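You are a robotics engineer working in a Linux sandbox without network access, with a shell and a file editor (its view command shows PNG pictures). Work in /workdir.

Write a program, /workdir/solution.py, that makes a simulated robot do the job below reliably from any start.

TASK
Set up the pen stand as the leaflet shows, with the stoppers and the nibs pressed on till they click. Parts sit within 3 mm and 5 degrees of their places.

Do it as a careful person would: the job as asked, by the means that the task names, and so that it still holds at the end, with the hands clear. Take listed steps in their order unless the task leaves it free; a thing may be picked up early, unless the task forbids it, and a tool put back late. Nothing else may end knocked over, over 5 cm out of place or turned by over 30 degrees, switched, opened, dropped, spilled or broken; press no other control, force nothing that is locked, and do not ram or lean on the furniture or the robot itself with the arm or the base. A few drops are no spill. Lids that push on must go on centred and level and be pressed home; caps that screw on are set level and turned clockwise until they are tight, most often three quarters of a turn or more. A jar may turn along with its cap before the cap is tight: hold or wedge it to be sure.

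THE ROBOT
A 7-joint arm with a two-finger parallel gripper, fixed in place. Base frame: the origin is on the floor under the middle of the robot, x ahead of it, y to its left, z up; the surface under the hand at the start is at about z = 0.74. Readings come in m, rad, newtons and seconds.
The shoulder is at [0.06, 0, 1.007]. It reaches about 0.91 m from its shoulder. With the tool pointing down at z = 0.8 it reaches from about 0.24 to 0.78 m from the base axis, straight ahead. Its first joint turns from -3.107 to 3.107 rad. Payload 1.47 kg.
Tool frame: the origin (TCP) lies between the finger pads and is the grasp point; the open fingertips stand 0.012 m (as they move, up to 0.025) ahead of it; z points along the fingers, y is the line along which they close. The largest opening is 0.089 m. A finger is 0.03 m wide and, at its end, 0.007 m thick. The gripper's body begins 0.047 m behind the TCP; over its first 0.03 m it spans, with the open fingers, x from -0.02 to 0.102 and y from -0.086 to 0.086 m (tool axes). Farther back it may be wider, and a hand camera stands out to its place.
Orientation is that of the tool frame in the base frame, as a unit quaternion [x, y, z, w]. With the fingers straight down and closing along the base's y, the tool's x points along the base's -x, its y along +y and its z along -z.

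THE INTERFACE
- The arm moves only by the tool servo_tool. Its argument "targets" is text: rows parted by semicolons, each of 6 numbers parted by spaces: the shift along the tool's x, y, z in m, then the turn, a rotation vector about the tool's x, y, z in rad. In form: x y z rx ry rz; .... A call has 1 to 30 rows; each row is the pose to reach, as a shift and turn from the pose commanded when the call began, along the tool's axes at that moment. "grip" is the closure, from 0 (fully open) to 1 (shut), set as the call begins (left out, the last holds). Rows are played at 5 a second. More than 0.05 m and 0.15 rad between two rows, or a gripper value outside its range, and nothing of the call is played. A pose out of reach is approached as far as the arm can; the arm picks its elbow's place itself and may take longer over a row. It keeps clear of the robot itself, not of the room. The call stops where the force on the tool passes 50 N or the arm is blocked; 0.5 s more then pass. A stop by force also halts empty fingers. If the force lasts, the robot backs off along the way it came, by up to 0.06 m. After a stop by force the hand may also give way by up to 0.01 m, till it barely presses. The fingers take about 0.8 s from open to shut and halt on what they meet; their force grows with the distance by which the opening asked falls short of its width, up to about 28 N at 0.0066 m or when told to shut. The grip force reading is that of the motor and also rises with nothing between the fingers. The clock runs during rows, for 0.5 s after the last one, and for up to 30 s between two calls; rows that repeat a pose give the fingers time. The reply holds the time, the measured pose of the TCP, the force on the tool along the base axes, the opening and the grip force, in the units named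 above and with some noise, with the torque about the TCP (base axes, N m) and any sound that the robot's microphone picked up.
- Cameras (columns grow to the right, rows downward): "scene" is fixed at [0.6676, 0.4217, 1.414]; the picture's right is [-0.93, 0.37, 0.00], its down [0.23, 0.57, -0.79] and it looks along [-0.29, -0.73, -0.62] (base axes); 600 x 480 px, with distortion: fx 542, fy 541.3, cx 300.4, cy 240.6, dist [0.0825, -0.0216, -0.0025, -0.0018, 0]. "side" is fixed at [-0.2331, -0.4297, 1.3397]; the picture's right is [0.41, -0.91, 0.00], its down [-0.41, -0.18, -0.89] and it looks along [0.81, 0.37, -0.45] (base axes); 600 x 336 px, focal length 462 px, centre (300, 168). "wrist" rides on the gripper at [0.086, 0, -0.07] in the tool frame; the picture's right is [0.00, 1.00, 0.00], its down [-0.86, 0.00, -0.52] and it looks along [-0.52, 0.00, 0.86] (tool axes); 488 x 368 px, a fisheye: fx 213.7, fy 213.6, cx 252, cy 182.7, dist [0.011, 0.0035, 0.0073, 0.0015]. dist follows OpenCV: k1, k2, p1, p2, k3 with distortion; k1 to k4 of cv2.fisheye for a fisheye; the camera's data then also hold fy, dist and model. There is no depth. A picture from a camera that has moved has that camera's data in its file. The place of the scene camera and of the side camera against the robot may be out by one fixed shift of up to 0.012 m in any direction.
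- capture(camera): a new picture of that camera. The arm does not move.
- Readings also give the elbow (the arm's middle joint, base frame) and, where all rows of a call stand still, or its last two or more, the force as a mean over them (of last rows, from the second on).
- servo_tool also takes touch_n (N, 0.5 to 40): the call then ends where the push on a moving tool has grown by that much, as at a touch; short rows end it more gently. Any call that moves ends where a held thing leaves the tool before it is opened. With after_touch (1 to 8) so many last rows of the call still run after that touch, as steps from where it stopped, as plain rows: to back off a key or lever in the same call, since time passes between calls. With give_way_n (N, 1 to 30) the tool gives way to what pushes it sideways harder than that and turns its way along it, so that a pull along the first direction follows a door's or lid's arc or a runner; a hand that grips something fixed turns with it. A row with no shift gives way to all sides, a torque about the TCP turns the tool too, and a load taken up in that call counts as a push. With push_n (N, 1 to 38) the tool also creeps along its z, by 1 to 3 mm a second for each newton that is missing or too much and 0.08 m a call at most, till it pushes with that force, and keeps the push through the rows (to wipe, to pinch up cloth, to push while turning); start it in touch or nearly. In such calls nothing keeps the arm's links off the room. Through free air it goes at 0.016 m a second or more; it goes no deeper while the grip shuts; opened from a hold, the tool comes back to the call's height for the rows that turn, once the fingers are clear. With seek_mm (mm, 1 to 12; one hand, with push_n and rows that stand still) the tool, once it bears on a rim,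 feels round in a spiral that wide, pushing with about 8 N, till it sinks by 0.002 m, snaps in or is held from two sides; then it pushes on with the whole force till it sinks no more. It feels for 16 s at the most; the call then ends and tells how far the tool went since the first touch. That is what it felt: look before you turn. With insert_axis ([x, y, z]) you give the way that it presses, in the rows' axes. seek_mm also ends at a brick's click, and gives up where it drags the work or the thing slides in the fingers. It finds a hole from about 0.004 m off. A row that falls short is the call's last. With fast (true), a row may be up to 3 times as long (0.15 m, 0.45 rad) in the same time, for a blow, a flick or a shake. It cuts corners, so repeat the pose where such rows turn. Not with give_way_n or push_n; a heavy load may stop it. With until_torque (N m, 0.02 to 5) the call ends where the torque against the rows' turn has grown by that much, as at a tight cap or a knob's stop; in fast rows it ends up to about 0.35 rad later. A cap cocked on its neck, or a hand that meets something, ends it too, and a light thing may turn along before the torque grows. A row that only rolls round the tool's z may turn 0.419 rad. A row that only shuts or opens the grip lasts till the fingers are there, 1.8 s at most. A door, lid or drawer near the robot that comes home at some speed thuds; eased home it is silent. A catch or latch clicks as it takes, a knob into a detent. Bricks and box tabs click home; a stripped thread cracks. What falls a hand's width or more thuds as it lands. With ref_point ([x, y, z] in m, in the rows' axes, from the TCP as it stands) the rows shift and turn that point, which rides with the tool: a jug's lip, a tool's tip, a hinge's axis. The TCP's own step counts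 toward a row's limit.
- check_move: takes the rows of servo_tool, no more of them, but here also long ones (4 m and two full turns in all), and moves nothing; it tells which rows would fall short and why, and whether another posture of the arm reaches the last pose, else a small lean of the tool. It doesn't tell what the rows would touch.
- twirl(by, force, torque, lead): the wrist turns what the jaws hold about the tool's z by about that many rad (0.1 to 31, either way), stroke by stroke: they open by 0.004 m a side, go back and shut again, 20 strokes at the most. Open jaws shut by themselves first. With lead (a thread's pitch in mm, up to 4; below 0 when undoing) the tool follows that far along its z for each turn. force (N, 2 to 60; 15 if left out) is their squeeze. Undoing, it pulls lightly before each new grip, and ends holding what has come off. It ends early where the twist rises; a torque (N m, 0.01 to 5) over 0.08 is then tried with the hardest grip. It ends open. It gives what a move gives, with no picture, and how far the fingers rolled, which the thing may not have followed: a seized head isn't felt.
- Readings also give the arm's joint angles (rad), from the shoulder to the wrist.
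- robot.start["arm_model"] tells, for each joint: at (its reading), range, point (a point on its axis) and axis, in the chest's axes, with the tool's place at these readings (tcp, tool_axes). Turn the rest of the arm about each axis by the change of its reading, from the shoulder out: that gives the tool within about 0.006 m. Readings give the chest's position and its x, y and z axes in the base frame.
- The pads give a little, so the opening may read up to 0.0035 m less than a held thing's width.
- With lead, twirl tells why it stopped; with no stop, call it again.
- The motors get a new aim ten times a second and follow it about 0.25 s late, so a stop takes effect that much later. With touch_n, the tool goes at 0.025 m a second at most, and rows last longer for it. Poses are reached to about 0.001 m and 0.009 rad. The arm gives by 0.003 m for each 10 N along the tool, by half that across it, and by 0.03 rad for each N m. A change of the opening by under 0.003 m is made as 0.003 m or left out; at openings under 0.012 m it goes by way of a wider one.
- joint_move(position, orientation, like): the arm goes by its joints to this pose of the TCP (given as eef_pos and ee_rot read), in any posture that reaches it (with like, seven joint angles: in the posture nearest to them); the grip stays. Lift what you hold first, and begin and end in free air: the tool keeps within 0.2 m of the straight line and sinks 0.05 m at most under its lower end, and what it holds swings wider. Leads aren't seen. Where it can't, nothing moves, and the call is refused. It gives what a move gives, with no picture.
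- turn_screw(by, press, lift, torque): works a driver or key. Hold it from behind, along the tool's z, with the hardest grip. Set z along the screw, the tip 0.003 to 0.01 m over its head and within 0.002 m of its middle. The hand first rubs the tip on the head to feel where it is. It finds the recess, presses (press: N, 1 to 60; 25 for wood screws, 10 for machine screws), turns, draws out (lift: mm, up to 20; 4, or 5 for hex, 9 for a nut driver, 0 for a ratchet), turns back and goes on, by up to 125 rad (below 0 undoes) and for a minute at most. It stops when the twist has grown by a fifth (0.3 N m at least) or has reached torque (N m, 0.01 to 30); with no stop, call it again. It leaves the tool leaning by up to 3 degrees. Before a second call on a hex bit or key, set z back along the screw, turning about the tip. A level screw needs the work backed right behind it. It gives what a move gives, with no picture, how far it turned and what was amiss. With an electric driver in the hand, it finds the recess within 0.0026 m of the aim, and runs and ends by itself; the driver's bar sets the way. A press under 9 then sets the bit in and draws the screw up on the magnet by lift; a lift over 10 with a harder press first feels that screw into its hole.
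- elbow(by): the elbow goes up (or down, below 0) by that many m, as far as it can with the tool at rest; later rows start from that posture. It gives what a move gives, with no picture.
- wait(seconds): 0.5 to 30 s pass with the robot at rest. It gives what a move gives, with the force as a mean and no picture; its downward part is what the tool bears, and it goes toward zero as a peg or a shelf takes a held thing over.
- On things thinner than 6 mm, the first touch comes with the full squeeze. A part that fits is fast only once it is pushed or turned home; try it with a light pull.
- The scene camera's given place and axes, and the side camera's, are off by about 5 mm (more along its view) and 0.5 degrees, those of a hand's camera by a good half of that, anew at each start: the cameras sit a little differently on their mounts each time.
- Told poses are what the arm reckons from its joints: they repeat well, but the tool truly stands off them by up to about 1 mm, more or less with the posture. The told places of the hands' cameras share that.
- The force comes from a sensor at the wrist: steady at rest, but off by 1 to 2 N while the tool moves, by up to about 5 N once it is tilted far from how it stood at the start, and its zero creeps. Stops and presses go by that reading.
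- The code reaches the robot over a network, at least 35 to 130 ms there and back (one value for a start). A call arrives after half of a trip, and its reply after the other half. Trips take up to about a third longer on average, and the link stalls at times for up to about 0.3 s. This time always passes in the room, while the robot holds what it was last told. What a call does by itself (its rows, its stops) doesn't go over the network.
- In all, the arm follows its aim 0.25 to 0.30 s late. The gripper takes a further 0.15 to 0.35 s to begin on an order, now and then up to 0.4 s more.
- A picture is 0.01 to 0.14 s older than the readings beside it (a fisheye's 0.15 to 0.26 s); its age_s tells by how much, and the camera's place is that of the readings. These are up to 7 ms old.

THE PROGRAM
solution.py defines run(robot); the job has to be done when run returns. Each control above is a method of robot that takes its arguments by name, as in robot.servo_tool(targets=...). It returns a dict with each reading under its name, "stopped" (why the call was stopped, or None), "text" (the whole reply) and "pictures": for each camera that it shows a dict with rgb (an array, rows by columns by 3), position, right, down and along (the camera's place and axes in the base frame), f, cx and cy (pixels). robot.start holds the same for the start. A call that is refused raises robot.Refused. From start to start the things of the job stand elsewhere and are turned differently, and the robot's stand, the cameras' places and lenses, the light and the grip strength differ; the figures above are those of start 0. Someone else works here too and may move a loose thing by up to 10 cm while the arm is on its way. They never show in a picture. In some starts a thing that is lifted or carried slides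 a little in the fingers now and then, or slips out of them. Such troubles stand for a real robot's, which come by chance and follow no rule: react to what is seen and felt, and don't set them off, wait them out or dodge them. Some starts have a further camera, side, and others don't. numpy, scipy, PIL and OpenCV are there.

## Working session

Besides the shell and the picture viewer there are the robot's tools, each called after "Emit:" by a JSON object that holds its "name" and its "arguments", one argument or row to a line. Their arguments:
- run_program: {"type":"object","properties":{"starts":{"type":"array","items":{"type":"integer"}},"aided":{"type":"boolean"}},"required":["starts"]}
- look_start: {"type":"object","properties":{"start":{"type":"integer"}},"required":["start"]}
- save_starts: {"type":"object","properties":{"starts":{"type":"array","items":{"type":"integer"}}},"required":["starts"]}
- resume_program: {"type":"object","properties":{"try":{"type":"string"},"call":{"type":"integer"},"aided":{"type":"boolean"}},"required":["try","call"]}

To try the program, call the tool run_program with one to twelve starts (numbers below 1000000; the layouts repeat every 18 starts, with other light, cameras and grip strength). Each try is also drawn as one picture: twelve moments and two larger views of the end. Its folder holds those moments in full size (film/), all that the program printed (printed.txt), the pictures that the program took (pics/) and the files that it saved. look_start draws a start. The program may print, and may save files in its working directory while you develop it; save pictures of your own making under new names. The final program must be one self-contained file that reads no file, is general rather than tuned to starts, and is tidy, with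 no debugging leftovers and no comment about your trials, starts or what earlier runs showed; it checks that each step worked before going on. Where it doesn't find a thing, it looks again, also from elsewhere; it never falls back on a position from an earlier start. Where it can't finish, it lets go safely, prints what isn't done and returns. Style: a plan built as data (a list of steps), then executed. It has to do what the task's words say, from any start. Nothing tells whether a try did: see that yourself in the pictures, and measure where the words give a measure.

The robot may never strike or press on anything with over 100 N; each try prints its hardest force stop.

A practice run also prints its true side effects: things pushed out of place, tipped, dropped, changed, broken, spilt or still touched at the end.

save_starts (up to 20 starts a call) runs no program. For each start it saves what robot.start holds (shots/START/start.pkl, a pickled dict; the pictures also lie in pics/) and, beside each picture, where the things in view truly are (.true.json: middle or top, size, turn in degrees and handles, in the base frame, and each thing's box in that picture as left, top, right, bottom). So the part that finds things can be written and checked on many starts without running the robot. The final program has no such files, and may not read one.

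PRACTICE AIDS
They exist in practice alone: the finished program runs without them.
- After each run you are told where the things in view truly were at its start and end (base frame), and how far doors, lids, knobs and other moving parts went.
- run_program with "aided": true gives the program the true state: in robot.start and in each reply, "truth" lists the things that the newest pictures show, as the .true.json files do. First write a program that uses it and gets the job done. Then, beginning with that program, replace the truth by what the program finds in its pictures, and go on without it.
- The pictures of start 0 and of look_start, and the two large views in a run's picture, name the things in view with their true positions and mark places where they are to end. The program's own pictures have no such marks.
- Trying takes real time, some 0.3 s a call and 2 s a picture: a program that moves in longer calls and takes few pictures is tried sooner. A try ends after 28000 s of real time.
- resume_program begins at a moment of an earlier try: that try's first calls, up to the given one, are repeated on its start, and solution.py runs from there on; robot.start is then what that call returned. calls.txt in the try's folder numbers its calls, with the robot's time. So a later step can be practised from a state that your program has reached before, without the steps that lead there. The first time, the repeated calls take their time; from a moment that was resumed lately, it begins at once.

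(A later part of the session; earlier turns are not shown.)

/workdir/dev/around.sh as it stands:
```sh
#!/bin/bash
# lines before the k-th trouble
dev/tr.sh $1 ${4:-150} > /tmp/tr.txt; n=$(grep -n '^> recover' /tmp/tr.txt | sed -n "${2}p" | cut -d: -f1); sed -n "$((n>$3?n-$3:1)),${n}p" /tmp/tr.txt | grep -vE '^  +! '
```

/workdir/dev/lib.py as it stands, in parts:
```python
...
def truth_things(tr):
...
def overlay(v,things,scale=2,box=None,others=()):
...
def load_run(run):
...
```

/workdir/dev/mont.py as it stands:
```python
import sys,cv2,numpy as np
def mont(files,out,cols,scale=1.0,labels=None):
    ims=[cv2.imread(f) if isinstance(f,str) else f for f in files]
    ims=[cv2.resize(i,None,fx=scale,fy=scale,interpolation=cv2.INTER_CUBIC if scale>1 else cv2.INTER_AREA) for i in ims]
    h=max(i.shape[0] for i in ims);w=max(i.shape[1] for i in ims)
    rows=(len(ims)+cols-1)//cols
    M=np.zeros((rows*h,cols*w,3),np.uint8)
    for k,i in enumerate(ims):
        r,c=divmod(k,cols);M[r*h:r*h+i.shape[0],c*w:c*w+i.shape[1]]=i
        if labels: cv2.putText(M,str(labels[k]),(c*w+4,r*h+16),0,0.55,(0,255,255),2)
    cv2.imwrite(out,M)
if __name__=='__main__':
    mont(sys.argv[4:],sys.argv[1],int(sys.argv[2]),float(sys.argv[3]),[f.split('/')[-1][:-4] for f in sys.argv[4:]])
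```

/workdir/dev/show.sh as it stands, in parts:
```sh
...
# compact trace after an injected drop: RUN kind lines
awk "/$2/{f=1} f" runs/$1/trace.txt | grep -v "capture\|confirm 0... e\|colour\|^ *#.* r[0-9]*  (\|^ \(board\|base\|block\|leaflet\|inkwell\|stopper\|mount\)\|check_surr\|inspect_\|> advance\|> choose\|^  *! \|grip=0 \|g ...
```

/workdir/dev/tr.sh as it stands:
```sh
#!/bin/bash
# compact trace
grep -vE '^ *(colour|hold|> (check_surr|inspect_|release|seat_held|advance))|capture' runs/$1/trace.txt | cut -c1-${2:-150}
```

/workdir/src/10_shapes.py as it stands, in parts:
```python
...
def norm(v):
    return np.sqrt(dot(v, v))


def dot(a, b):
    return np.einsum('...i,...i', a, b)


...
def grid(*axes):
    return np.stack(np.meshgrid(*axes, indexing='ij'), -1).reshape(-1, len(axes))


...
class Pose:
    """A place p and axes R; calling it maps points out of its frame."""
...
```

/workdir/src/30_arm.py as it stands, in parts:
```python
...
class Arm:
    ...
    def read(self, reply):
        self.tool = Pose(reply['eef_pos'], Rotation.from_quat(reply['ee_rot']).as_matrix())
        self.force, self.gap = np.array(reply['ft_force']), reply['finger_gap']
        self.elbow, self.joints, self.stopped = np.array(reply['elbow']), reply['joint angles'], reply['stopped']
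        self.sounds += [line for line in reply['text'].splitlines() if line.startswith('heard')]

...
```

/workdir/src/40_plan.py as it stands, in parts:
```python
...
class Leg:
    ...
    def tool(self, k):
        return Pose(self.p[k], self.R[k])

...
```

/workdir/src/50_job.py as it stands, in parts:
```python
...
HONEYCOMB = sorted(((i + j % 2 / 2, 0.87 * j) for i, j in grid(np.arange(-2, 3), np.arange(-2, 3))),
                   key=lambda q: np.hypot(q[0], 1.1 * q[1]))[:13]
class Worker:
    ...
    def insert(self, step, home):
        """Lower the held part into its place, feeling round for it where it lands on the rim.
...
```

View /workdir/runs/025_start142/film.png

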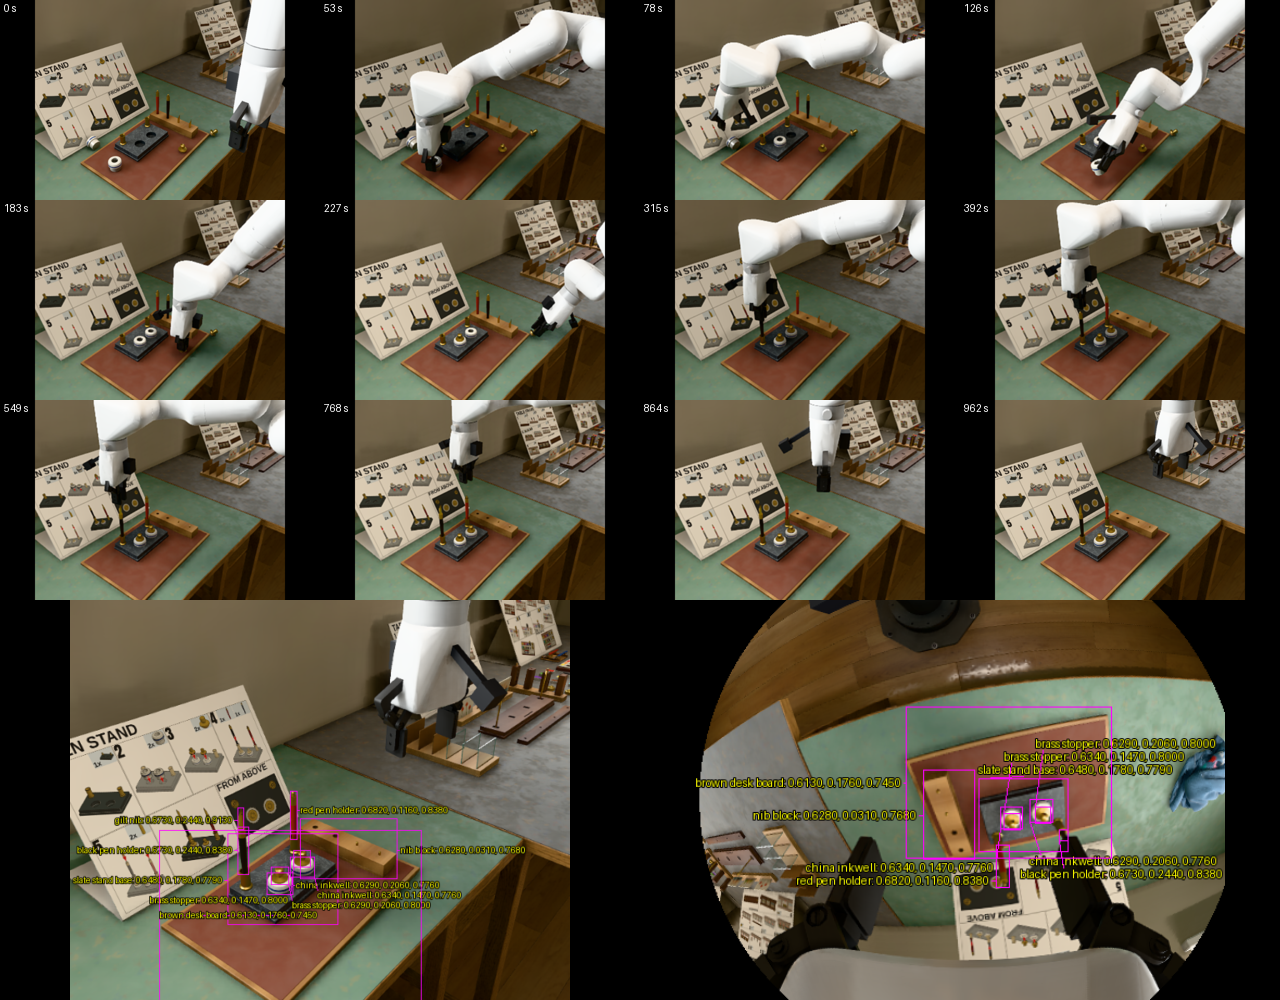

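```bash
cd /workdir && dev/tr.sh 025_start142 150 | awk '/> recover/{f=1} f' | grep -vE '^ (board|base|block|leaflet|inkwell|stopper|mount)|confirm 0... e' | sed -E 's/ j\([^)]*\)//; s/stopped in row.*by as.*/touch/; s/stopped in row [0-9]*: the force on the.*/touch/; s/ cpu[0-9]+//' | head -150
```

```text
> recover 
 #281 t438 r6  (673.8 240.3 987.8) lean1 F(0.5 -0.3 0.3) gap8.1 gf28  
> survey 1
 #282 t443 r30  (459.6 129.8 1069.8) lean0 F(0.4 -0.3 0.2) gap0.0 gf22 stopped in row 24: the held thing left the tool; the comm
 !  the nib is no longer between the fingers
> recover 
 #283 t444 r1 grip=0.775 (459.5 129.8 1069.7) lean0 F(0.4 -0.3 0.3) gap20.1 gf0  ['heard: thud, thud, thud']
 #284 t446 r6  (459.3 129.7 1114.8) lean0 F(0.1 -0.3 0.2) gap20.1 gf0  
> survey 2
 #285 t450 r14  (450.1 100.1 1070.1) lean0 F(0.4 -0.2 0.3) gap20.1 gf0  
 #287 t452 r1 grip=0 (450.0 100.2 1070.2) lean0 F(0.4 -0.6 0.2) gap88.8 gf0  
 #288 t455 r11  (612.3 91.1 964.9) lean0 F(0.2 -0.3 0.1) gap88.8 gf0  
 #290 t459 r17  (612.6 210.4 964.9) lean0 F(0.0 -0.5 0.0) gap88.8 gf0  
 #292 t463 r17  (612.2 91.8 964.6) lean0 F(0.3 -0.1 0.2) gap88.8 gf0  
 #293 t464 relbow by=0.2 (612.2 91.8 964.9) lean0 F(0.4 -0.2 0.3) gap88.8 gf0  
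 #295 t468 r17  (611.6 210.8 965.3) lean0 F(0.4 -0.1 0.2) gap88.8 gf0  
 #296 t469 relbow by=0.2 (611.7 211.1 965.0) lean0 F(0.2 -0.4 0.1) gap88.8 gf0  
 black holder@(673.3 244.0 838.3) t0.2 h-86 [err(0.3 0.0 0.3) t0 y103]
 red holder@(682.2 116.1 838.4) t0.3 h-86 [err(0.2 0.1 0.4) t0 y99]
 nib@(553.6 25.1 799.0) t0.0 h-86 [err(0.6 -0.9 0.0) t0 y-86]
 nib@(687.1 368.1 753.7) t90.0 h-1 [err(134.1 342.1 -45.3) t0 y-86]
 > choose left nib
  = nib@(553.6 25.1 799.0) t0.0 h-86 [err(0.6 -0.9 0.0) t0 y-86] T(cost 2.6 pick (553.6 25.1 809.3)t180 place (673.0 244.1 923.7)t180 goal (673.0 244.
 > take nib@(553.6 25.1 799.0) t0.0 h-86 [err(0.6 -0.9 0.0) t0 y-86] T(cost 2.6 pick (553.6 25.1 809.3)t180 place (673.0 244.1 923.7)t180 goal (673.0 
  #298 t494 r1 grip=0.775 (611.6 211.1 965.0) lean0 F(0.2 0.0 0.1) gap20.4 gf0  
  #299 t501 r30  (554.3 24.7 854.9) lean0 F(0.5 -0.3 0.5) gap20.4 gf0  
  #300 t502 r2  (553.3 25.4 855.1) lean0 F(0.3 -0.1 0.1) gap20.4 gf0  
  refit 0.71 moved(0.0 0.4 -0.0) nib@(553.6 25.5 799.0) t0.0 h-86 [err(0.6 -0.5 0.0) t0 y-86]
  confirm 0.63 
  #302 t503 r3  (552.4 25.5 832.9) lean0 F(0.2 -0.3 0.2) gap20.4 gf0  
  #303 t504 r2  (554.5 25.2 835.2) lean0 F(0.3 -0.3 0.2) gap20.4 gf0  
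  #304 t505 r2  (552.9 25.4 833.8) lean0 F(0.4 -0.3 0.2) gap20.4 gf0  
  #305 t507 r6 touch_n=4 (553.7 25.6 809.5) lean0 F(0.5 -0.2 0.6) gap20.4 gf0  
  #306 t508 r1 grip=1 (553.7 25.5 809.5) lean0 F(0.4 -0.3 0.5) gap8.1 gf28  
  #307 t510 r6  (553.6 25.7 855.0) lean0 F(0.2 -0.1 0.1) gap8.1 gf28  
  = True
  > line_up left nib (673.1 244.1 923.9)t180
   #309 t516 r24  (673.4 244.3 968.3) lean0 F(0.4 -0.1 0.2) gap8.1 gf28  
    refit 0.82 moved(-0.0 -0.6 0.0) base@(648.1 177.2 752.9) t0.0 h-86
    refit 0.78 moved(0.0 0.0 0.0) black holder@(673.5 243.3 838.4) t0.1 h-86 [err(0.5 -0.7 0.4) t0 y103]
    confirm 0.75 
   #311 t518 r6 touch_n=2 (673.4 242.9 944.9) lean0 F(0.4 -0.2 0.3) gap8.1 gf28  
   = (673.6 243.4 924.0)t180
  > insert left nib (673.6 243.4 924.0)t180
   #313 t519 r2  (673.6 244.4 945.0) lean0 F(0.4 -0.6 0.1) gap8.1 gf28  
   #314 t520 r2  (674.5 243.1 944.8) lean0 F(0.3 -0.3 0.2) gap8.1 gf28  
   #315 t521 r2  (672.6 243.0 944.7) lean0 F(0.0 -0.3 0.2) gap8.1 gf28  
   #316 t524 r10 touch_n=2 (673.7 244.0 923.8) lean0 F(0.2 -0.3 0.8) gap8.1 gf28 touch
  > press left nib
   #317 t525 r2  (674.4 243.7 923.3) lean0 F(0.1 -0.1 4.0) gap8.1 gf28  
   #318 t526 r2  (674.4 244.0 923.3) lean0 F(0.3 -0.1 6.0) gap8.1 gf28  
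   #319 t527 r2  (673.5 244.5 923.6) lean0 F(0.1 -0.3 8.0) gap8.1 gf28  
   #320 t528 r2  (673.5 244.2 923.5) lean0 F(0.3 -0.2 10.2) gap8.1 gf27  
   #321 t529 r2  (674.8 244.0 923.3) lean1 F(0.5 -0.3 12.4) gap8.1 gf28  
   #322 t530 r2  (673.8 244.2 923.2) lean0 F(0.2 -0.3 13.5) gap8.1 gf28  
   #323 t531 r2  (673.7 244.3 922.2) lean0 F(0.1 -0.2 14.8) gap8.1 gf28  ['heard: snap']
   #324 t532 r2  (672.8 243.6 922.4) lean1 F(0.4 -0.1 9.9) gap8.1 gf28  
   #325 t533 r2  (673.4 243.8 922.6) lean1 F(0.5 -0.1 5.7) gap8.1 gf28  
   #326 t534 r2  (673.0 243.8 922.6) lean1 F(0.1 -0.2 4.0) gap8.1 gf28  
   #327 t535 r2  (673.6 244.0 922.6) lean0 F(0.3 -0.4 3.2) gap8.1 gf28  
   = True
   #328 t536 r1 grip=0.775 (672.8 243.3 920.3) lean0 F(0.2 -0.3 0.3) gap20.4 gf0  
   #329 t538 r6  (673.4 243.4 965.1) lean0 F(0.2 -0.3 0.0) gap20.4 gf0  
   = nib@(673.5 244.0 912.1) t0.1 h-86 [err(0.5 1.0 -22.9) t1 y-86]
  > check_seated left nib nib@(673.5 244.0 912.1) t0.1 h-86 [err(0.5 1.0 -22.9) t1 y-86]
   refit 0.72 moved(0.1 -0.5 -0.0) nib@(673.7 243.1 913.5) t0.5 h-86 [err(0.7 -0.9 0.5) t0 y-86]
   confirm 0.65 
 > choose right nib
  = nib@(687.1 368.1 753.7) t90.0 h-1 [err(14.1 124.1 -159.3) t0 y-86] T(cost 10.1 pick (670.1 368.3 775.7)t180 place (493.8 155.0 775.7)t180 goal (49
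 > take nib@(687.1 368.1 753.7) t90.0 h-1 [err(14.1 124.1 -159.3) t0 y-86] T(cost 10.1 pick (670.1 368.3 775.7)t180 place (493.8 155.0 775.7)t180 goal
  #331 t549 r1 grip=0.775 (673.4 243.5 965.2) lean0 F(0.3 -0.4 -0.1) gap20.4 gf0  
  #332 t553 r16  (669.9 367.6 820.7) lean0 F(0.6 -0.6 0.2) gap20.4 gf0  
  refit 0.68 moved(-0.1 -0.2 0.0) nib@(684.1 371.3 753.7) t90.0 h4 [err(11.1 127.3 -159.3) t0 y-86]
  confirm 0.51 
  #334 t556 r3  (666.6 370.7 800.2) lean0 F(0.1 -0.2 -0.2) gap20.4 gf0  
  #335 t557 r2  (667.4 369.7 801.5) lean0 F(0.3 -0.2 0.3) gap20.4 gf0  
  #336 t559 r7 touch_n=4 (667.3 370.0 775.3) lean0 F(0.7 -0.4 0.3) gap20.1 gf0  
  #337 t560 r1 grip=1 (666.8 370.4 775.2) lean0 F(0.3 -0.4 0.1) gap0.0 gf21  
  !  the nib is no longer between the fingers
 !  the nib is no longer between the fingers
> recover 
 #338 t562 r1 grip=0.775 (666.8 370.3 775.2) lean0 F(0.6 -0.4 0.2) gap20.1 gf0  
 #339 t563 r6  (667.1 370.0 820.6) lean0 F(0.4 -0.4 0.2) gap20.1 gf0  
> survey 3
 !  there is no clear way for the hand
> recover 
 #340 t566 r6  (666.8 370.1 865.8) lean0 F(0.4 -0.3 0.1) gap20.1 gf0  
> survey 4
 #341 t572 r30  (428.2 136.1 1068.9) lean0 F(0.5 -0.4 0.0) gap20.1 gf0  
 #342 t575 r11  (450.7 99.8 1070.2) lean0 F(0.4 -0.6 0.0) gap20.1 gf0  
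 #344 t577 r1 grip=0 (450.6 99.9 1070.3) lean0 F(0.4 -0.8 -0.1) gap88.8 gf0  
 #345 t580 r10  (573.5 107.7 965.7) lean0 F(0.5 -0.4 0.2) gap88.8 gf0  
 #347 t584 r17  (573.0 227.8 965.0) lean0 F(0.2 -0.5 0.1) gap88.8 gf0  
 #349 t588 r17  (572.8 108.2 965.0) lean0 F(0.4 -0.5 -0.1) gap88.8 gf0  
 #351 t592 r17  (572.9 227.9 965.3) lean0 F(0.2 -0.5 0.2) gap88.8 gf0  
 black holder@(673.2 243.6 838.6) t0.4 h-86 [err(0.2 -0.4 0.6) t0 y103]
 red holder@(682.2 116.2 838.5) t0.4 h-86 [err(0.2 0.2 0.5) t0 y99]
 nib@(673.2 243.6 913.7) t1.1 h-87 [err(0.2 -0.4 0.7) t0 y-86]
 nib@(675.3 367.6 753.7) t90.0 h-171 [err(2.3 123.6 -159.3) t0 y-86]
 > choose right nib
  = nib@(675.3 367.6 753.7) t90.0 h-171 [err(2.3 123.6 -159.3) t0 y-86] T(cost 27.5 pick (665.4 366.1 775.7)t180 place (672.2 96.7 923.6)t90 goal (681
 > take nib@(675.3 367.6 753.7) t90.0 h-171 [err(2.3 123.6 -159.3) t0 y-86] T(cost 27.5 pick (665.4 366.1 775.7)t180 place (672.2 96.7 923.6)t90 goal 
  #353 t617 r1 grip=0.775 (572.9 227.9 965.4) lean0 F(0.1 -0.6 0.2) gap20.4 gf0  
  #354 t624 r30  (666.3 366.0 821.2) lean0 F(0.2 -0.8 0.4) gap20.4 gf0  
  refit 0.35 moved(0.8 1.2 0.0) nib@(676.9 370.4 753.7) t90.0 h10 [err(3.9 126.4 -159.3) t0 y-86]
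  confirm 0.21 
  !  the nib is not where it was
 !  the nib is not where it was
> recover 
 #356 t627 r6  (666.6 366.1 866.3) lean0 F(0.3 -0.5 0.0) gap20.4 gf0  
> survey 5
 #357 t634 r30  (428.5 135.4 1069.6) lean0 F(0.3 -0.4 0.2) gap20.4 gf0  
 #358 t637 r11  (449.9 100.2 1069.9) lean0 F(0.4 -0.7 0.3) gap20.4 gf0  
 #360 t639 r1 grip=0 (449.7 100.1 1069.6) lean0 F(0.4 -0.6 0.1) gap88.8 gf0  
 #361 t642 r12  (644.1 94.1 965.4) lean0 F(0.6 -0.4 0.1) gap88.8 gf0  
 #363 t646 r17  (644.2 213.5 966.0) lean0 F(0.3 -0.7 0.2) gap88.8 gf0  
 #364 t647 relbow by=0.2 (644.0 213.5 966.4) lean0 F(0.4 -0.4 0.1) gap88.8 gf0  
 #366 t652 r19  (643.0 93.5 964.7) lean0 F(0.5 -0.4 0.3) gap88.8 gf0  
 #367 t653 relbow by=0.2 (642.9 93.7 964.6) lean0 F(0.3 -0.5 0.0) gap88.8 gf0  
 #369 t657 r17  (644.0 213.0 965.6) lean0 F(0.0 -0.7 0.4) gap88.8 gf0  
 #370 t658 relbow by=0.2 (643.8 213.3 965.9) lean0 F(0.1 -0.6 0.1) gap88.8 gf0  
 #372 t679 r24  (544.3 -16.4 965.4) lean0 F(0.2 -0.6 -0.1) gap88.8 gf0  
 #374 t683 r17  (723.7 2.9 964.6) lean0 F(0.3 -0.5 0.0) gap88.8 gf0  
 #376 t690 r30  (677.6 284.6 965.6) lean0 F(0.3 -0.7 0.4) gap88.8 gf0  
 #377 t691 r2  (677.5 284.8 965.1) lean0 F(0.5 -0.6 0.1) gap88.8 gf0  
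 #379 t698 r30  (577.2 313.0 965.2) lean0 F(0.2 -0.6 0.2) gap88.8 gf0  
 #380 t701 r12  (543.8 324.1 965.0) lean0 F(0.3 -0.6 0.3) gap88.8 gf0  
 black holder@(673.6 243.4 838.3) t0.1 h-86 [err(0.6 -0.6 0.3) t0 y103]
 red holder@(682.1 115.9 838.3) t0.2 h-86 [err(0.1 -0.1 0.3) t0 y99]
 nib@(673.7 243.5 913.4) t0.7 h-87 [err(0.7 -0.5 0.4) t0 y-86]
 > choose right nib
  !  no nib is in sight
 !  no nib is in sight
> recover 
 #382 t722 r6  (543.6 323.8 1010.0) lean0 F(0.2 -0.6 0.0) gap88.8 gf0  
> survey 6
 #383 t729 r30  (493.0 203.7 1069.8) lean0 F(0.4 -0.4 0.2) gap88.8 gf0  
 #384 t734 r25  (450.0 99.5 1070.3) lean0 F(0.2 -0.4 0.3) gap88.8 gf0  
 #386 t736 r1 grip=0 (450.0 99.6 1070.3) lean0 F(0.0 -0.4 0.1) gap88.8 gf0  
 #387 t738 r11  (602.2 154.0 965.4) lean0 F(0.5 -0.4 0.1) gap88.8 gf0  
 #389 t743 r17  (602.4 274.0 965.5) lean0 F(0.1 -0.5 0.1) gap88.8 gf0  
 #390 t744 relbow by=0.2 (602.6 273.6 965.5) lean0 F(0.6 -0.4 -0.2) gap88.8 gf0  
 #392 t748 r17  (602.4 153.5 965.4) lean0 F(0.5 -0.4 0.1) gap88.8 gf0  
 #393 t749 relbow by=0.2 (602.3 153.5 965.4) lean0 F(0.3 -0.6 -0.2) gap88.8 gf0  
 #395 t753 r17  (601.7 273.9 965.1) lean0 F(0.5 -0.7 -0.2) gap88.8 gf0  
 #396 t754 relbow by=0.2 (601.6 273.8 965.2) lean0 F(0.5 -0.5 0.1) gap88.8 gf0  
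 black holder@(673.3 243.9 838.2) t0.4 h-86 [err(0.3 -0.1 0.2) t0 y103]
 red holder@(682.3 116.4 838.3) t0.3 h-86 [err(0.3 0.4 0.3) t0 y99]
 nib@(673.0 243.8 913.4) t0.4 h-86 [err(0.0 -0.2 0.4) t0 y-86]
 nib@(682.7 116.5 913.4) t0.8 h-86 [err(9.7 -127.5 0.4) t0 y-86]
```

```bash
cd /workdir && cat dev/lib.py && ls runs/025_start142/pics | head -5 && grep -n "capture" runs/025_start142/trace.txt | sed -n '38,60p' | tr '\n' ' '
```

```text
import glob,sys,pickle,os
sys.path.insert(0,'/workdir/dev')
for f in sorted(glob.glob('/workdir/src/*.py')): exec(compile(open(f).read(),f,'exec'))
from mont import mont
np.set_printoptions(precision=4,suppress=True,linewidth=170)
def truth_things(tr):
    out=[]
    for t in tr:
        n=t['name']; k={'slate stand base':'base','brown desk board':'board','nib block':'block','china inkwell':'inkwell','brass stopper':'stopper','black pen holder':'black holder','red pen holder':'red holder','gilt nib':'nib','leaflet':'leaflet'}.get(n)
        if not k: continue
        R=turn(Z*t['yaw']*DEG); p=np.array(t['centre'])-Z*t['size'][2]/2
        if k=='leaflet': p=p-R[:,1]*0.0925
        th=Thing(k,Pose(p,R)); th.truth=t; out.append(th)
    return out
def load_views(run,mount=None):
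    L=pickle.load(open(f'/workdir/runs/{run}/log.pkl','rb')); L=[c for c in L if c.get('cam')=='wrist']
    cam=Camera(); cam.mount=mount[0] if mount else Pose()
    A=np.vstack([np.hstack([c['R'],np.eye(3)]) for c in L]); b=np.concatenate([c['position']-c['p'] for c in L])
    x=np.linalg.solve(A.T@A+np.diag([0,0,0,1,1,1])*0.04+1e-9*np.eye(6),A.T@b)
    V=[]
    for c in L:
        R=Rotation.from_matrix(np.stack([c['right'],c['down'],c['along']],1)).as_matrix()
        v=View(c,Pose(c['position']-x[3:],R),cam,Pose(c['p'],c['R']),c['gap']); v.tag=c['tag']; v.truth=c['truth']; v.c=c; V.append(v)
    return V,x
def overlay(v,things,scale=2,box=None,others=()):
    im=cv2.resize(v.rgb[...,::-1].astype(np.uint8),None,fx=scale,fy=scale,interpolation=cv2.INTER_CUBIC)
    for t in things:
        P,T=v.visible_edges(t,[o for o in [*things,*others] if o is not t])
        for q in v.project(P): cv2.circle(im,tuple(np.round(((q+.5)*scale-.5)*8).astype(int)),6,(0,255,0) if t.kind not in('board',) else (255,0,255),-1,cv2.LINE_AA,3)
    if box is not None:
        c=(v.project(box[0])*scale).astype(int); h=box[1]*scale
        im=cv2.copyMakeBorder(im,h,h,h,h,0)[max(c[1],0):c[1]+2*h,max(c[0],0):c[0]+2*h]
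    return im
def load_run(run):
    D=pickle.load(open(f'/workdir/runs/{run}/shots.pkl','rb')); L=D['log']
    cam=Camera(); cam.mount=Pose(*D['mount']); cam.tint=D['tint']
    A=np.vstack([np.hstack([c['R'],np.eye(3)]) for c in L]); b=np.concatenate([c['position']-Pose(c['p'],c['R'])(CAMERA.p) for c in L])
    x=np.linalg.solve(A.T@A+np.diag([.5,.5,.5,.05,.05,.05]),A.T@b); V={}
    import json; files=sorted(glob.glob(f'/workdir/runs/{run}/pics/*_wrist.png'),key=lambda f:int(f.split('/')[-1].split('_')[0]))[-len(L):]
    class Lazy(dict):
        def __missing__(s,n):
            c=next(c for c in L if c['n']==n); f=files[[e['n'] for e in L].index(n)]; assert norm(np.array(json.load(open(f[:-3]+'json'))['position'])-c['position'])<1e-3; c['rgb']=cv2.imread(f)[...,::-1]
            R=Rotation.from_matrix(np.stack([c['right'],c['down'],c['along']],1)).as_matrix()
            v=View(c,Pose(c['position']-x[3:],R),cam,Pose(c['p'],c['R']),c['gap']); v.tag=c['tag']; v.truth=c['truth']; v.n=n; s[n]=v; return v
    V=Lazy(); V.log=L; V.cam=cam
    return V
000_scene.json
000_scene.png
000_side.json
000_side.png
000_wrist.json
432:  #177 capture 442:   #182 capture 452:    #184 capture 460:    #186 capture 475:   #193 capture 485:  #196 capture 497:   #203 capture 507:    #205 capture 515:    #207 capture 528:   #212 capture 538:  #215 capture 548:   #220 capture 557:    #222 capture 567:    #224 capture 642: #286 capture 645: #289 capture 647: #291 capture 650: #294 capture 653: #297 capture 690:  #301 capture 702:   #308 capture 711:    #310 capture 721:    #312 capture 
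```

```bash
cd /workdir && cat > /tmp/v.py <<'E'
import sys; sys.path.insert(0,'dev')
from lib import *
V=load_run('025_start142'); ims=[]
for n in (220,222,224,308,310,312):
    v=V[n]; tool=Pose(v.c['p'],v.c['R'])
    print(n,[ (np.round((np.array(t['centre'])-tool.p)*1000,1),t['tilt'],t['yaw']) for t in v.truth if 'nib' in t['name'] and 'block' not in t['name']])
    ims.append(overlay(v,[],5,(tool(np.array([0,0,0.02])),45)))
cv2.imwrite('/tmp/a.png',np.vstack([np.hstack(ims[:3]),np.hstack(ims[3:])]))
E
python3 /tmp/v.py
```

```text
Traceback (most recent call last):
  File "/tmp/v.py", line 5, in <module>
    v=V[n]; tool=Pose(v.c['p'],v.c['R'])
                      ^^^
AttributeError: 'View' object has no attribute 'c'
```

View /tmp/a.png

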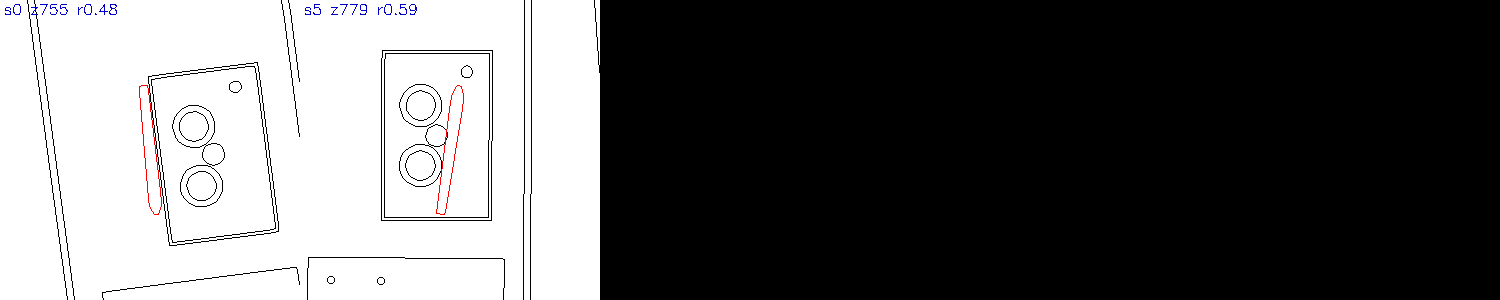

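```bash
cd /workdir && sed -i "s/v.n=n; s\[n\]=v/v.n=n; v.c=c; v.tool=Pose(c['p'],c['R']); s[n]=v/" dev/lib.py && python3 /tmp/v.py
```

```text
220 [(array([-49.9,  -3.7, -55.4]), 0, -86.0), (array([  0.1,   0.3, -10.4]), 0, -86.0)]
222 [(array([-119. , -216.8, -171.4]), 0, -86.0), (array([  1. ,   0.2, -10.4]), 1, -87.0)]
224 [(array([-120. , -216.8, -144.4]), 0, -86.0), (array([  0. ,   0.2, -10.4]), 0, -86.0)]
308 [(array([  0.4,   0.3, -10. ]), 0, -86.0), (array([ 247.4,   36.3, -851. ]), 90, -114.0)]
310 [(array([-0.4, -0.3, -9.3]), 0, -86.0), (array([ 127.6, -182.3, -964.3]), 90, -114.0)]
312 [(array([-0.4,  0.1, -9.9]), 1, -86.0), (array([ 127.6, -180.9, -940.9]), 90, -114.0)]
```

View /tmp/a.png

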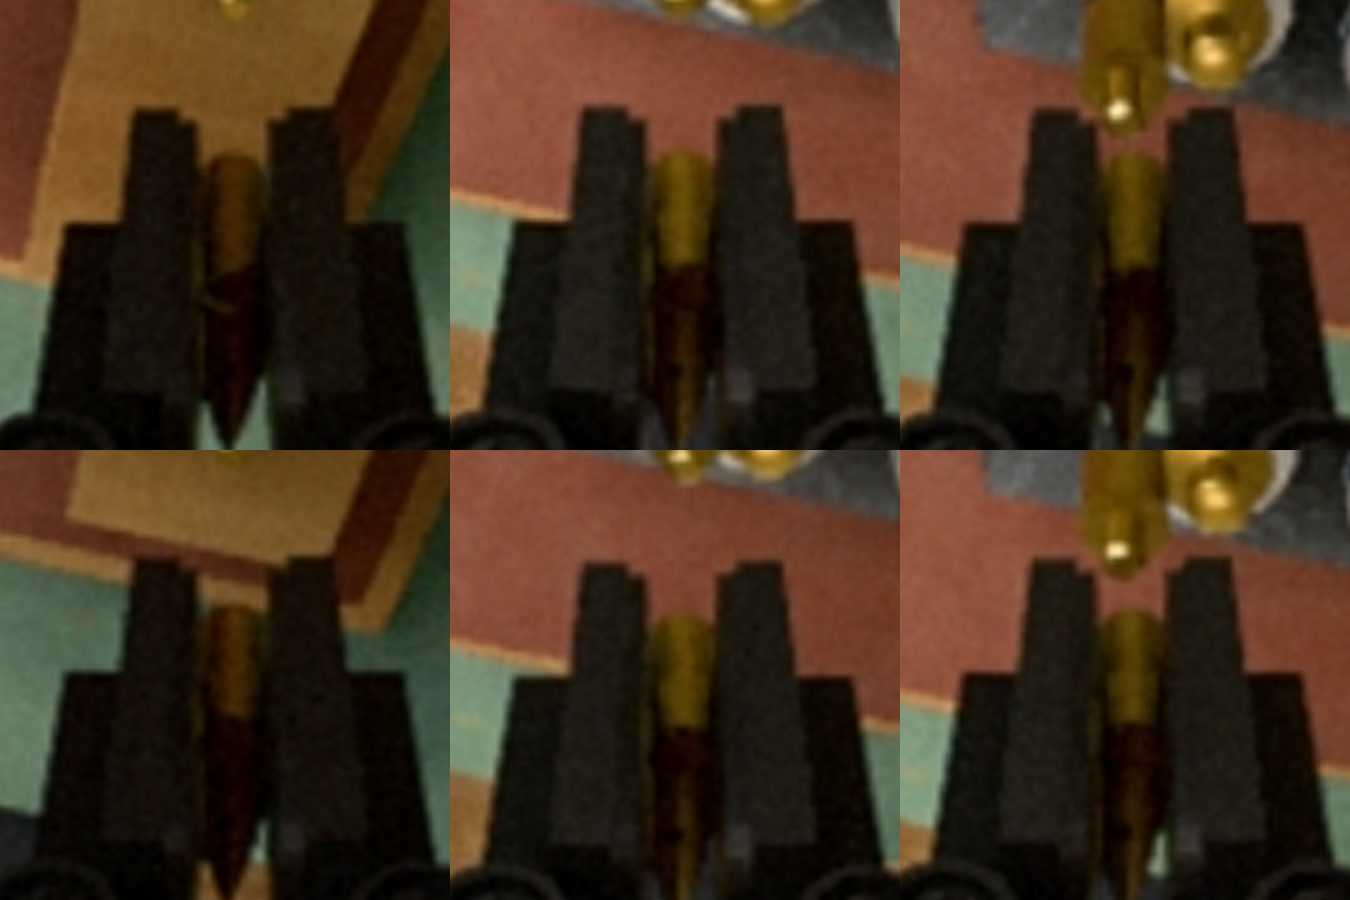

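```bash
cd /workdir && for k in 1 2 3; do echo "-- 152/$k"; dev/around.sh 025_start152 $k 9 150; done; echo "-- 148"; dev/around.sh 025_start148 1 8 150; echo "-- 153";  dev/around.sh 025_start153 1 10 150; grep -h "colour" runs/025_start152/trace.txt | awk '$3<0.5' | head
```

```text
-- 152/1
  = stopper@(415.6 358.8 751.5) t115.1 h178 [err(-0.4 -0.2 0.5) t113 y24] T(cost 11.9 pick (407.3 359.1 770.0)t155 place (468.3 174.1 781.2)t141 goal 
 > take stopper@(415.6 358.8 751.5) t115.1 h178 [err(-0.4 -0.2 0.5) t113 y24] T(cost 11.9 pick (407.3 359.1 770.0)t155 place (468.3 174.1 781.2)t141 g
  #87 t144 r1 grip=0.537 (592.6 242.5 865.6) lean1 j(-0.1 0.1 1.0 -0.0) F(0.5 -0.3 -0.1) gap41.0 gf0  
  #88 t150 r25  (407.3 358.6 815.4) lean25 j(-0.2 -0.8 0.4 1.6) F(0.0 -0.1 0.0) gap41.0 gf0  
  refit 0.72 moved(-0.5 0.0 -0.3) stopper@(415.0 358.8 751.4) t114.1 h178 [err(-1.0 -0.2 0.4) t113 y24]
  confirm 0.70 
 !  the inkwell is not where it was
> recover  cpu202
-- 152/2
 > take stopper@(416.0 358.9 752.1) t114.5 h178 [err(0.0 -0.1 1.1) t113 y24] T(cost 11.3 pick (408.0 359.1 770.6)t156 place (468.3 173.9 781.2)t141 go
  #107 t198 r1 grip=0.537 (566.7 280.7 965.3) lean0 j(-0.7 0.3 1.2 2.2) F(0.4 0.1 -0.4) gap40.7 gf0  
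  #108 t204 r24  (407.9 360.2 816.1) lean24 j(-0.6 -0.6 0.4 1.4) F(-0.2 0.0 -0.2) gap40.7 gf0  
  #109 t205 relbow by=0.2 (407.9 360.1 816.0) lean24 j(-0.6 -0.6 0.4 1.4) F(-0.2 0.1 -0.2) gap40.7 gf0  
  refit 0.72 moved(-1.0 -0.5 -0.4) stopper@(414.9 358.5 751.9) t113.5 h178 [err(-1.1 -0.5 0.9) t113 y24]
  confirm 0.70 
 !  the inkwell is not where it was
> recover  cpu263
-- 152/3
  = stopper@(415.8 358.4 752.1) t114.1 h179 [err(-0.2 -0.6 1.1) t113 y24] T(cost 11.3 pick (407.9 358.5 770.7)t156 place (468.3 174.1 781.2)t141 goal 
 > take stopper@(415.8 358.4 752.1) t114.1 h179 [err(-0.2 -0.6 1.1) t113 y24] T(cost 11.3 pick (407.9 358.5 770.7)t156 place (468.3 174.1 781.2)t141 g
  #127 t257 r1 grip=0.537 (576.7 251.1 964.5) lean0 j(-0.2 0.1 1.2 2.3) F(0.4 0.4 0.0) gap40.7 gf0  
  #128 t262 r24  (408.3 358.3 815.2) lean24 j(-0.0 -0.8 0.5 1.6) F(0.0 0.0 0.0) gap40.7 gf0  
  refit 0.77 moved(0.2 -0.3 -0.3) stopper@(415.9 358.3 751.8) t114.0 h178 [err(-0.1 -0.7 0.8) t113 y24]
  confirm 0.75 
 !  the inkwell is not where it was
> recover  cpu321
-- 148
  = stopper@(594.6 279.3 764.0) t0.0 h90 [err(-0.4 0.3 0.0) t0 y-13] T(cost 0.0 pick (594.6 279.3 788.3)t180 place (659.4 129.7 824.1)t180 goal (659.5
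 > take stopper@(594.6 279.3 764.0) t0.0 h90 [err(-0.4 0.3 0.0) t0 y-13] T(cost 0.0 pick (594.6 279.3 788.3)t180 place (659.4 129.7 824.1)t180 goal (6
  #118 t212 r1 grip=0.699 (655.8 69.3 864.1) lean1 j(0.0 0.0 1.0 0.0) F(-0.5 0.1 0.3) gap27.4 gf0  
  #119 t215 r11  (595.4 279.2 832.5) lean0 j(0.1 -0.1 0.9 0.0) F(-0.4 0.1 0.2) gap27.4 gf0  
  refit 0.00 moved(-0.2 0.3 -0.0) stopper@(594.5 279.6 764.0) t0.0 h90 [err(-26.5 66.6 0.0) t0 y-13]
  confirm 0.00 
 !  the stopper is not where it was
> recover  cpu249
-- 153
  #73 t151 r8  (620.9 235.1 834.3) lean0 j(-0.1 0.1 0.9 -0.1) F(-0.2 0.2 0.0) gap26.4 gf0  
  refit 0.78 moved(0.2 -0.5 0.0) stopper@(621.0 234.5 764.0) t0.0 h90 [err(0.0 0.5 0.0) t0 y27]
  confirm 0.76 
  #75 t153 r3  (621.4 234.9 812.4) lean0 j(-0.1 0.1 0.9 -0.1) F(-0.1 0.4 0.1) gap26.4 gf0  
  #76 t154 r2  (620.6 233.9 813.8) lean0 j(-0.1 0.1 0.9 -0.1) F(-0.2 0.3 0.1) gap26.4 gf0  
  #77 t155 r2  (621.0 234.3 813.4) lean0 j(-0.1 0.1 0.9 -0.1) F(0.0 0.1 0.0) gap26.4 gf0  
  #78 t157 r7 touch_n=4 (621.4 234.6 787.8) lean0 j(-0.1 0.1 0.9 -0.1) F(-0.2 -0.1 -0.1) gap26.4 gf0  
  #79 t159 r1 grip=1 (621.4 234.5 787.9) lean0 j(-0.1 0.1 0.9 -0.1) F(-0.2 -0.1 0.0) gap0.0 gf22  
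 !  the stopper is no longer between the fingers
> recover  cpu194
   colour inkwell 0.47 -0.44 0.89 309
   colour inkwell 0.40 -0.51 0.88 254
   colour inkwell 0.49 -0.43 0.90 286
```

```bash
cd /workdir && grep -n -B4 "colour inkwell 0.4" runs/025_start152/trace.txt | grep capture; cat > /tmp/v.py <<'E'
import sys; sys.path.insert(0,'dev')
from lib import *
V=load_run('025_start152'); ims=[]
for n in (89,110):
    v=V[n]; ims.append(overlay(v,[t for t in truth_things(v.truth) if t.kind=='inkwell'],2))
cv2.imwrite('/tmp/a.png',np.hstack(ims))
E
python3 /tmp/v.py
```

```text
(no output)
```

View /tmp/a.png

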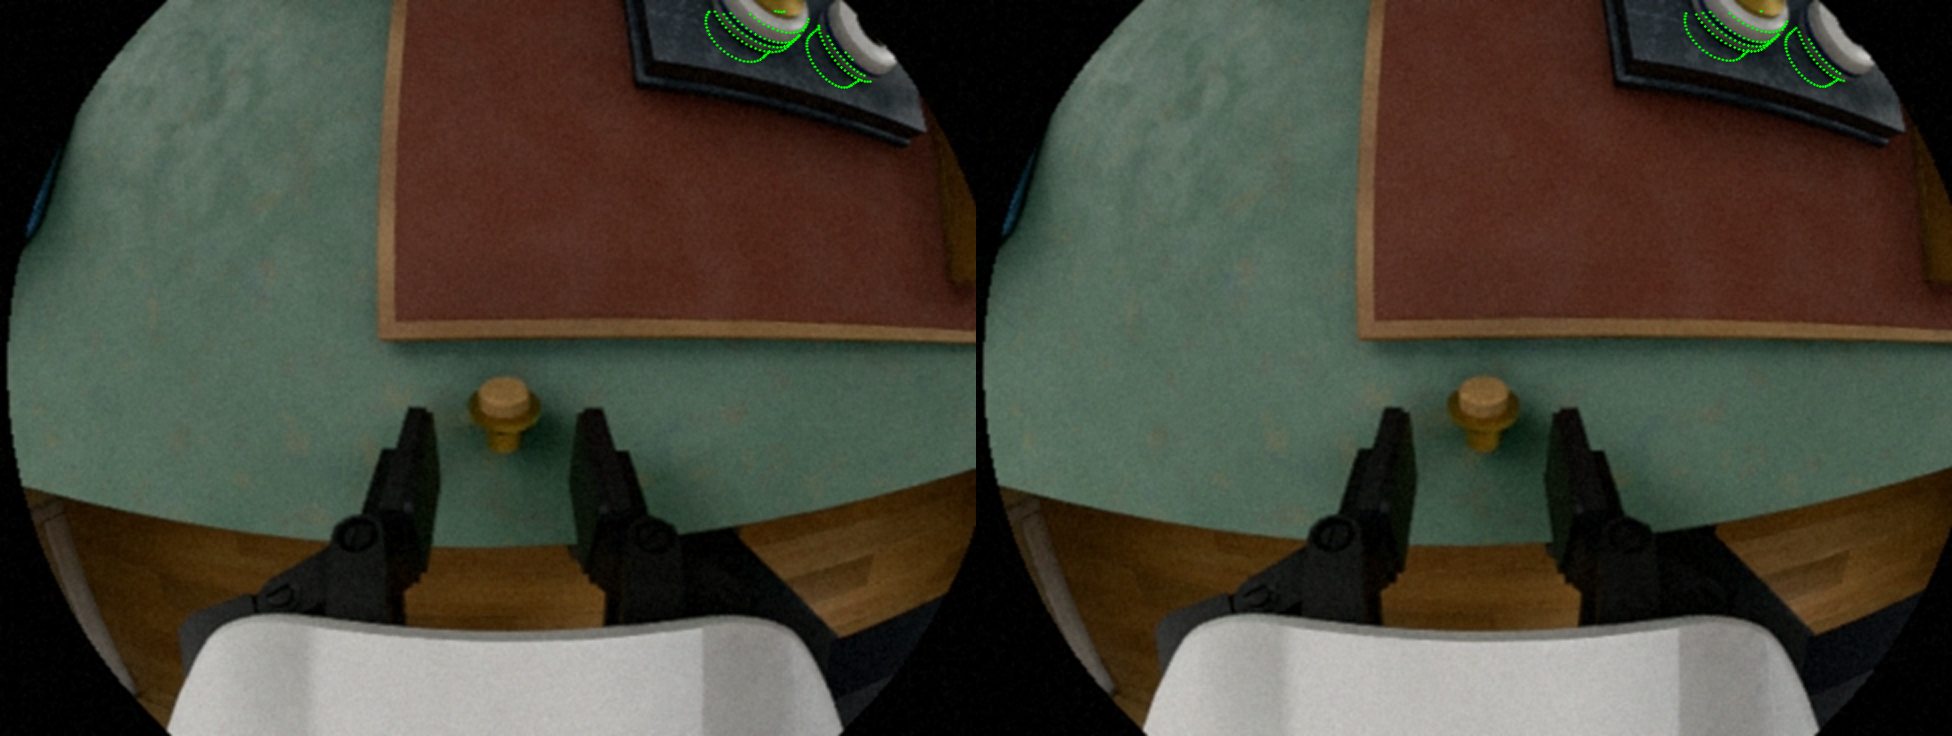

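```bash
cd /workdir && cat > /tmp/s.py <<'E'
import sys; sys.path.insert(0,'dev')
from lib import *
def next_offset(misses, catch, width=1.5, keep=0.9):
    offsets = grid(*[np.linspace(-4, 4, 33) * catch] * 2)
    odds = (1 + dot(offsets, offsets) / (width * catch) ** 2) ** -2
    for miss in misses:
        odds *= 1 - keep * np.exp(-(norm(offsets - miss) / catch) ** 4)
    return offsets[gaussian_filter(odds.reshape(33, 33), 2).argmax()]
rng=np.random.default_rng(0)
for sig in (0.7,1.5):
  for cap in (1.0,1.4):
    for name in ('honey',(1.1,1.5,.9),(1.1,2,.9),(1.2,2,.95),(1.3,2,.9)):
        ns=[]
        for t in range(400):
            true=rng.normal(0,sig,2); misses=[]
            for k in range(40):
                aim=np.array(HONEYCOMB[k%13])*1.82 if name=='honey' else next_offset(misses,*name)
                at=aim+rng.normal(0,0.5,2)
                if norm(at-true)<cap: break
                misses.append(at+rng.normal(0,0.15,2))
            ns.append(k+1)
        ns=np.array(ns); print(sig,cap,name,'mean %.1f  >13 %.3f  >24 %.3f'%(ns.mean(),(ns>13).mean(),(ns>24).mean()))
E
python3 /tmp/s.py
```

```text
0.7 1.0 honey mean 5.0  >13 0.170  >24 0.040
0.7 1.0 (1.1, 1.5, 0.9) mean 2.5  >13 0.010  >24 0.005
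0.7 1.0 (1.1, 2, 0.9) mean 2.6  >13 0.022  >24 0.005
0.7 1.0 (1.2, 2, 0.95) mean 3.0  >13 0.035  >24 0.015
0.7 1.0 (1.3, 2, 0.9) mean 3.7  >13 0.060  >24 0.025
0.7 1.4 honey mean 2.2  >13 0.040  >24 0.003
0.7 1.4 (1.1, 1.5, 0.9) mean 1.5  >13 0.000  >24 0.000
0.7 1.4 (1.1, 2, 0.9) mean 1.5  >13 0.000  >24 0.000
0.7 1.4 (1.2, 2, 0.95) mean 1.5  >13 0.000  >24 0.000
0.7 1.4 (1.3, 2, 0.9) mean 1.5  >13 0.000  >24 0.000
1.5 1.0 honey mean 9.9  >13 0.292  >24 0.100
1.5 1.0 (1.1, 1.5, 0.9) mean 7.7  >13 0.177  >24 0.062
1.5 1.0 (1.1, 2, 0.9) mean 7.5  >13 0.147  >24 0.068
1.5 1.0 (1.2, 2, 0.95) mean 9.1  >13 0.223  >24 0.085
1.5 1.0 (1.3, 2, 0.9) mean 8.3  >13 0.185  >24 0.080
1.5 1.4 honey mean 4.9  >13 0.068  >24 0.028
1.5 1.4 (1.1, 1.5, 0.9) mean 6.1  >13 0.120  >24 0.033
1.5 1.4 (1.1, 2, 0.9) mean 4.8  >13 0.092  >24 0.010
1.5 1.4 (1.2, 2, 0.95) mean 4.4  >13 0.060  >24 0.005
1.5 1.4 (1.3, 2, 0.9) mean 4.6  >13 0.058  >24 0.013
```

```bash
cd /workdir && cat > dev/ins.py <<'E'
import re,sys,glob,collections
st=collections.defaultdict(list)
for pre in sys.argv[1:]:
  for f in sorted(glob.glob(f'runs/{pre}*/trace.txt')):
    L=open(f).read().splitlines()
    for i,l in enumerate(L):
        m=re.match(r'( *)> insert (?:left |right )?(.*?) \(([-\d. ]+)\)t(\d+)',l)
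        if not m: continue
        home=[float(x) for x in m[3].split()]; ts=[]
        for k in L[i+1:]:
            if not k.startswith(m[1]+' '): break
            t=re.search(r'touch_n=(\d+) \(([-\d. ]+)\)',k)
            if t: ts.append([round(float(a)-b,1) for a,b in zip(t[2].split(),home)])
        n=next((j+1 for j,t in enumerate(ts) if t[2]<3),99)
        st[m[2].split()[-1]].append(n)
        if n>1: print(f.split('/')[1],m[2],m[4],n,ts[0],ts[min(n,len(ts))-1])
for k,v in st.items(): print(k,sorted(collections.Counter(v).items()))
E
python3 dev/ins.py 021 022 024 025
```

```text
021_start90 nib 180 3 [-0.4, -0.2, 8.6] [1.3, 1.5, 0.7]
021_start95 nib 180 3 [0.3, 0.6, 8.3] [-2.1, -1.0, 0.7]
022_start108 black holder 127 10 [0.0, -0.3, 33.3] [-5.1, -4.0, -1.0]
022_start113 nib 90 3 [0.4, 0.7, 9.3] [1.2, 2.6, 1.7]
022_start120 nib 96 2 [0.0, 0.3, 6.0] [-0.1, 2.1, -2.0]
024_start111 nib 180 3 [-0.8, 0.1, 8.9] [-0.2, -1.5, 1.2]
024_start128 stopper 180 3 [0.4, 0.2, 5.7] [-1.3, -0.6, 1.7]
024_start128 black holder 168 2 [-0.4, 0.1, 34.4] [-2.9, 0.4, 0.6]
024_start141 inkwell 174 3 [0.8, -0.4, 9.1] [0.4, -0.1, 0.7]
025_start142 nib 180 99 [0.2, -0.2, 8.1] [0.9, -2.3, 7.9]
025_start144 nib 179 3 [0.3, -0.2, 8.5] [-1.3, 0.3, 0.9]
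025_start145 nib 180 2 [1.1, -0.1, 8.5] [-0.1, 1.9, 0.8]
inkwell [(1, 57), (3, 1)]
stopper [(1, 57), (3, 1)]
holder [(1, 51), (2, 1), (10, 1)]
nib [(1, 40), (2, 2), (3, 5), (99, 1)]
```

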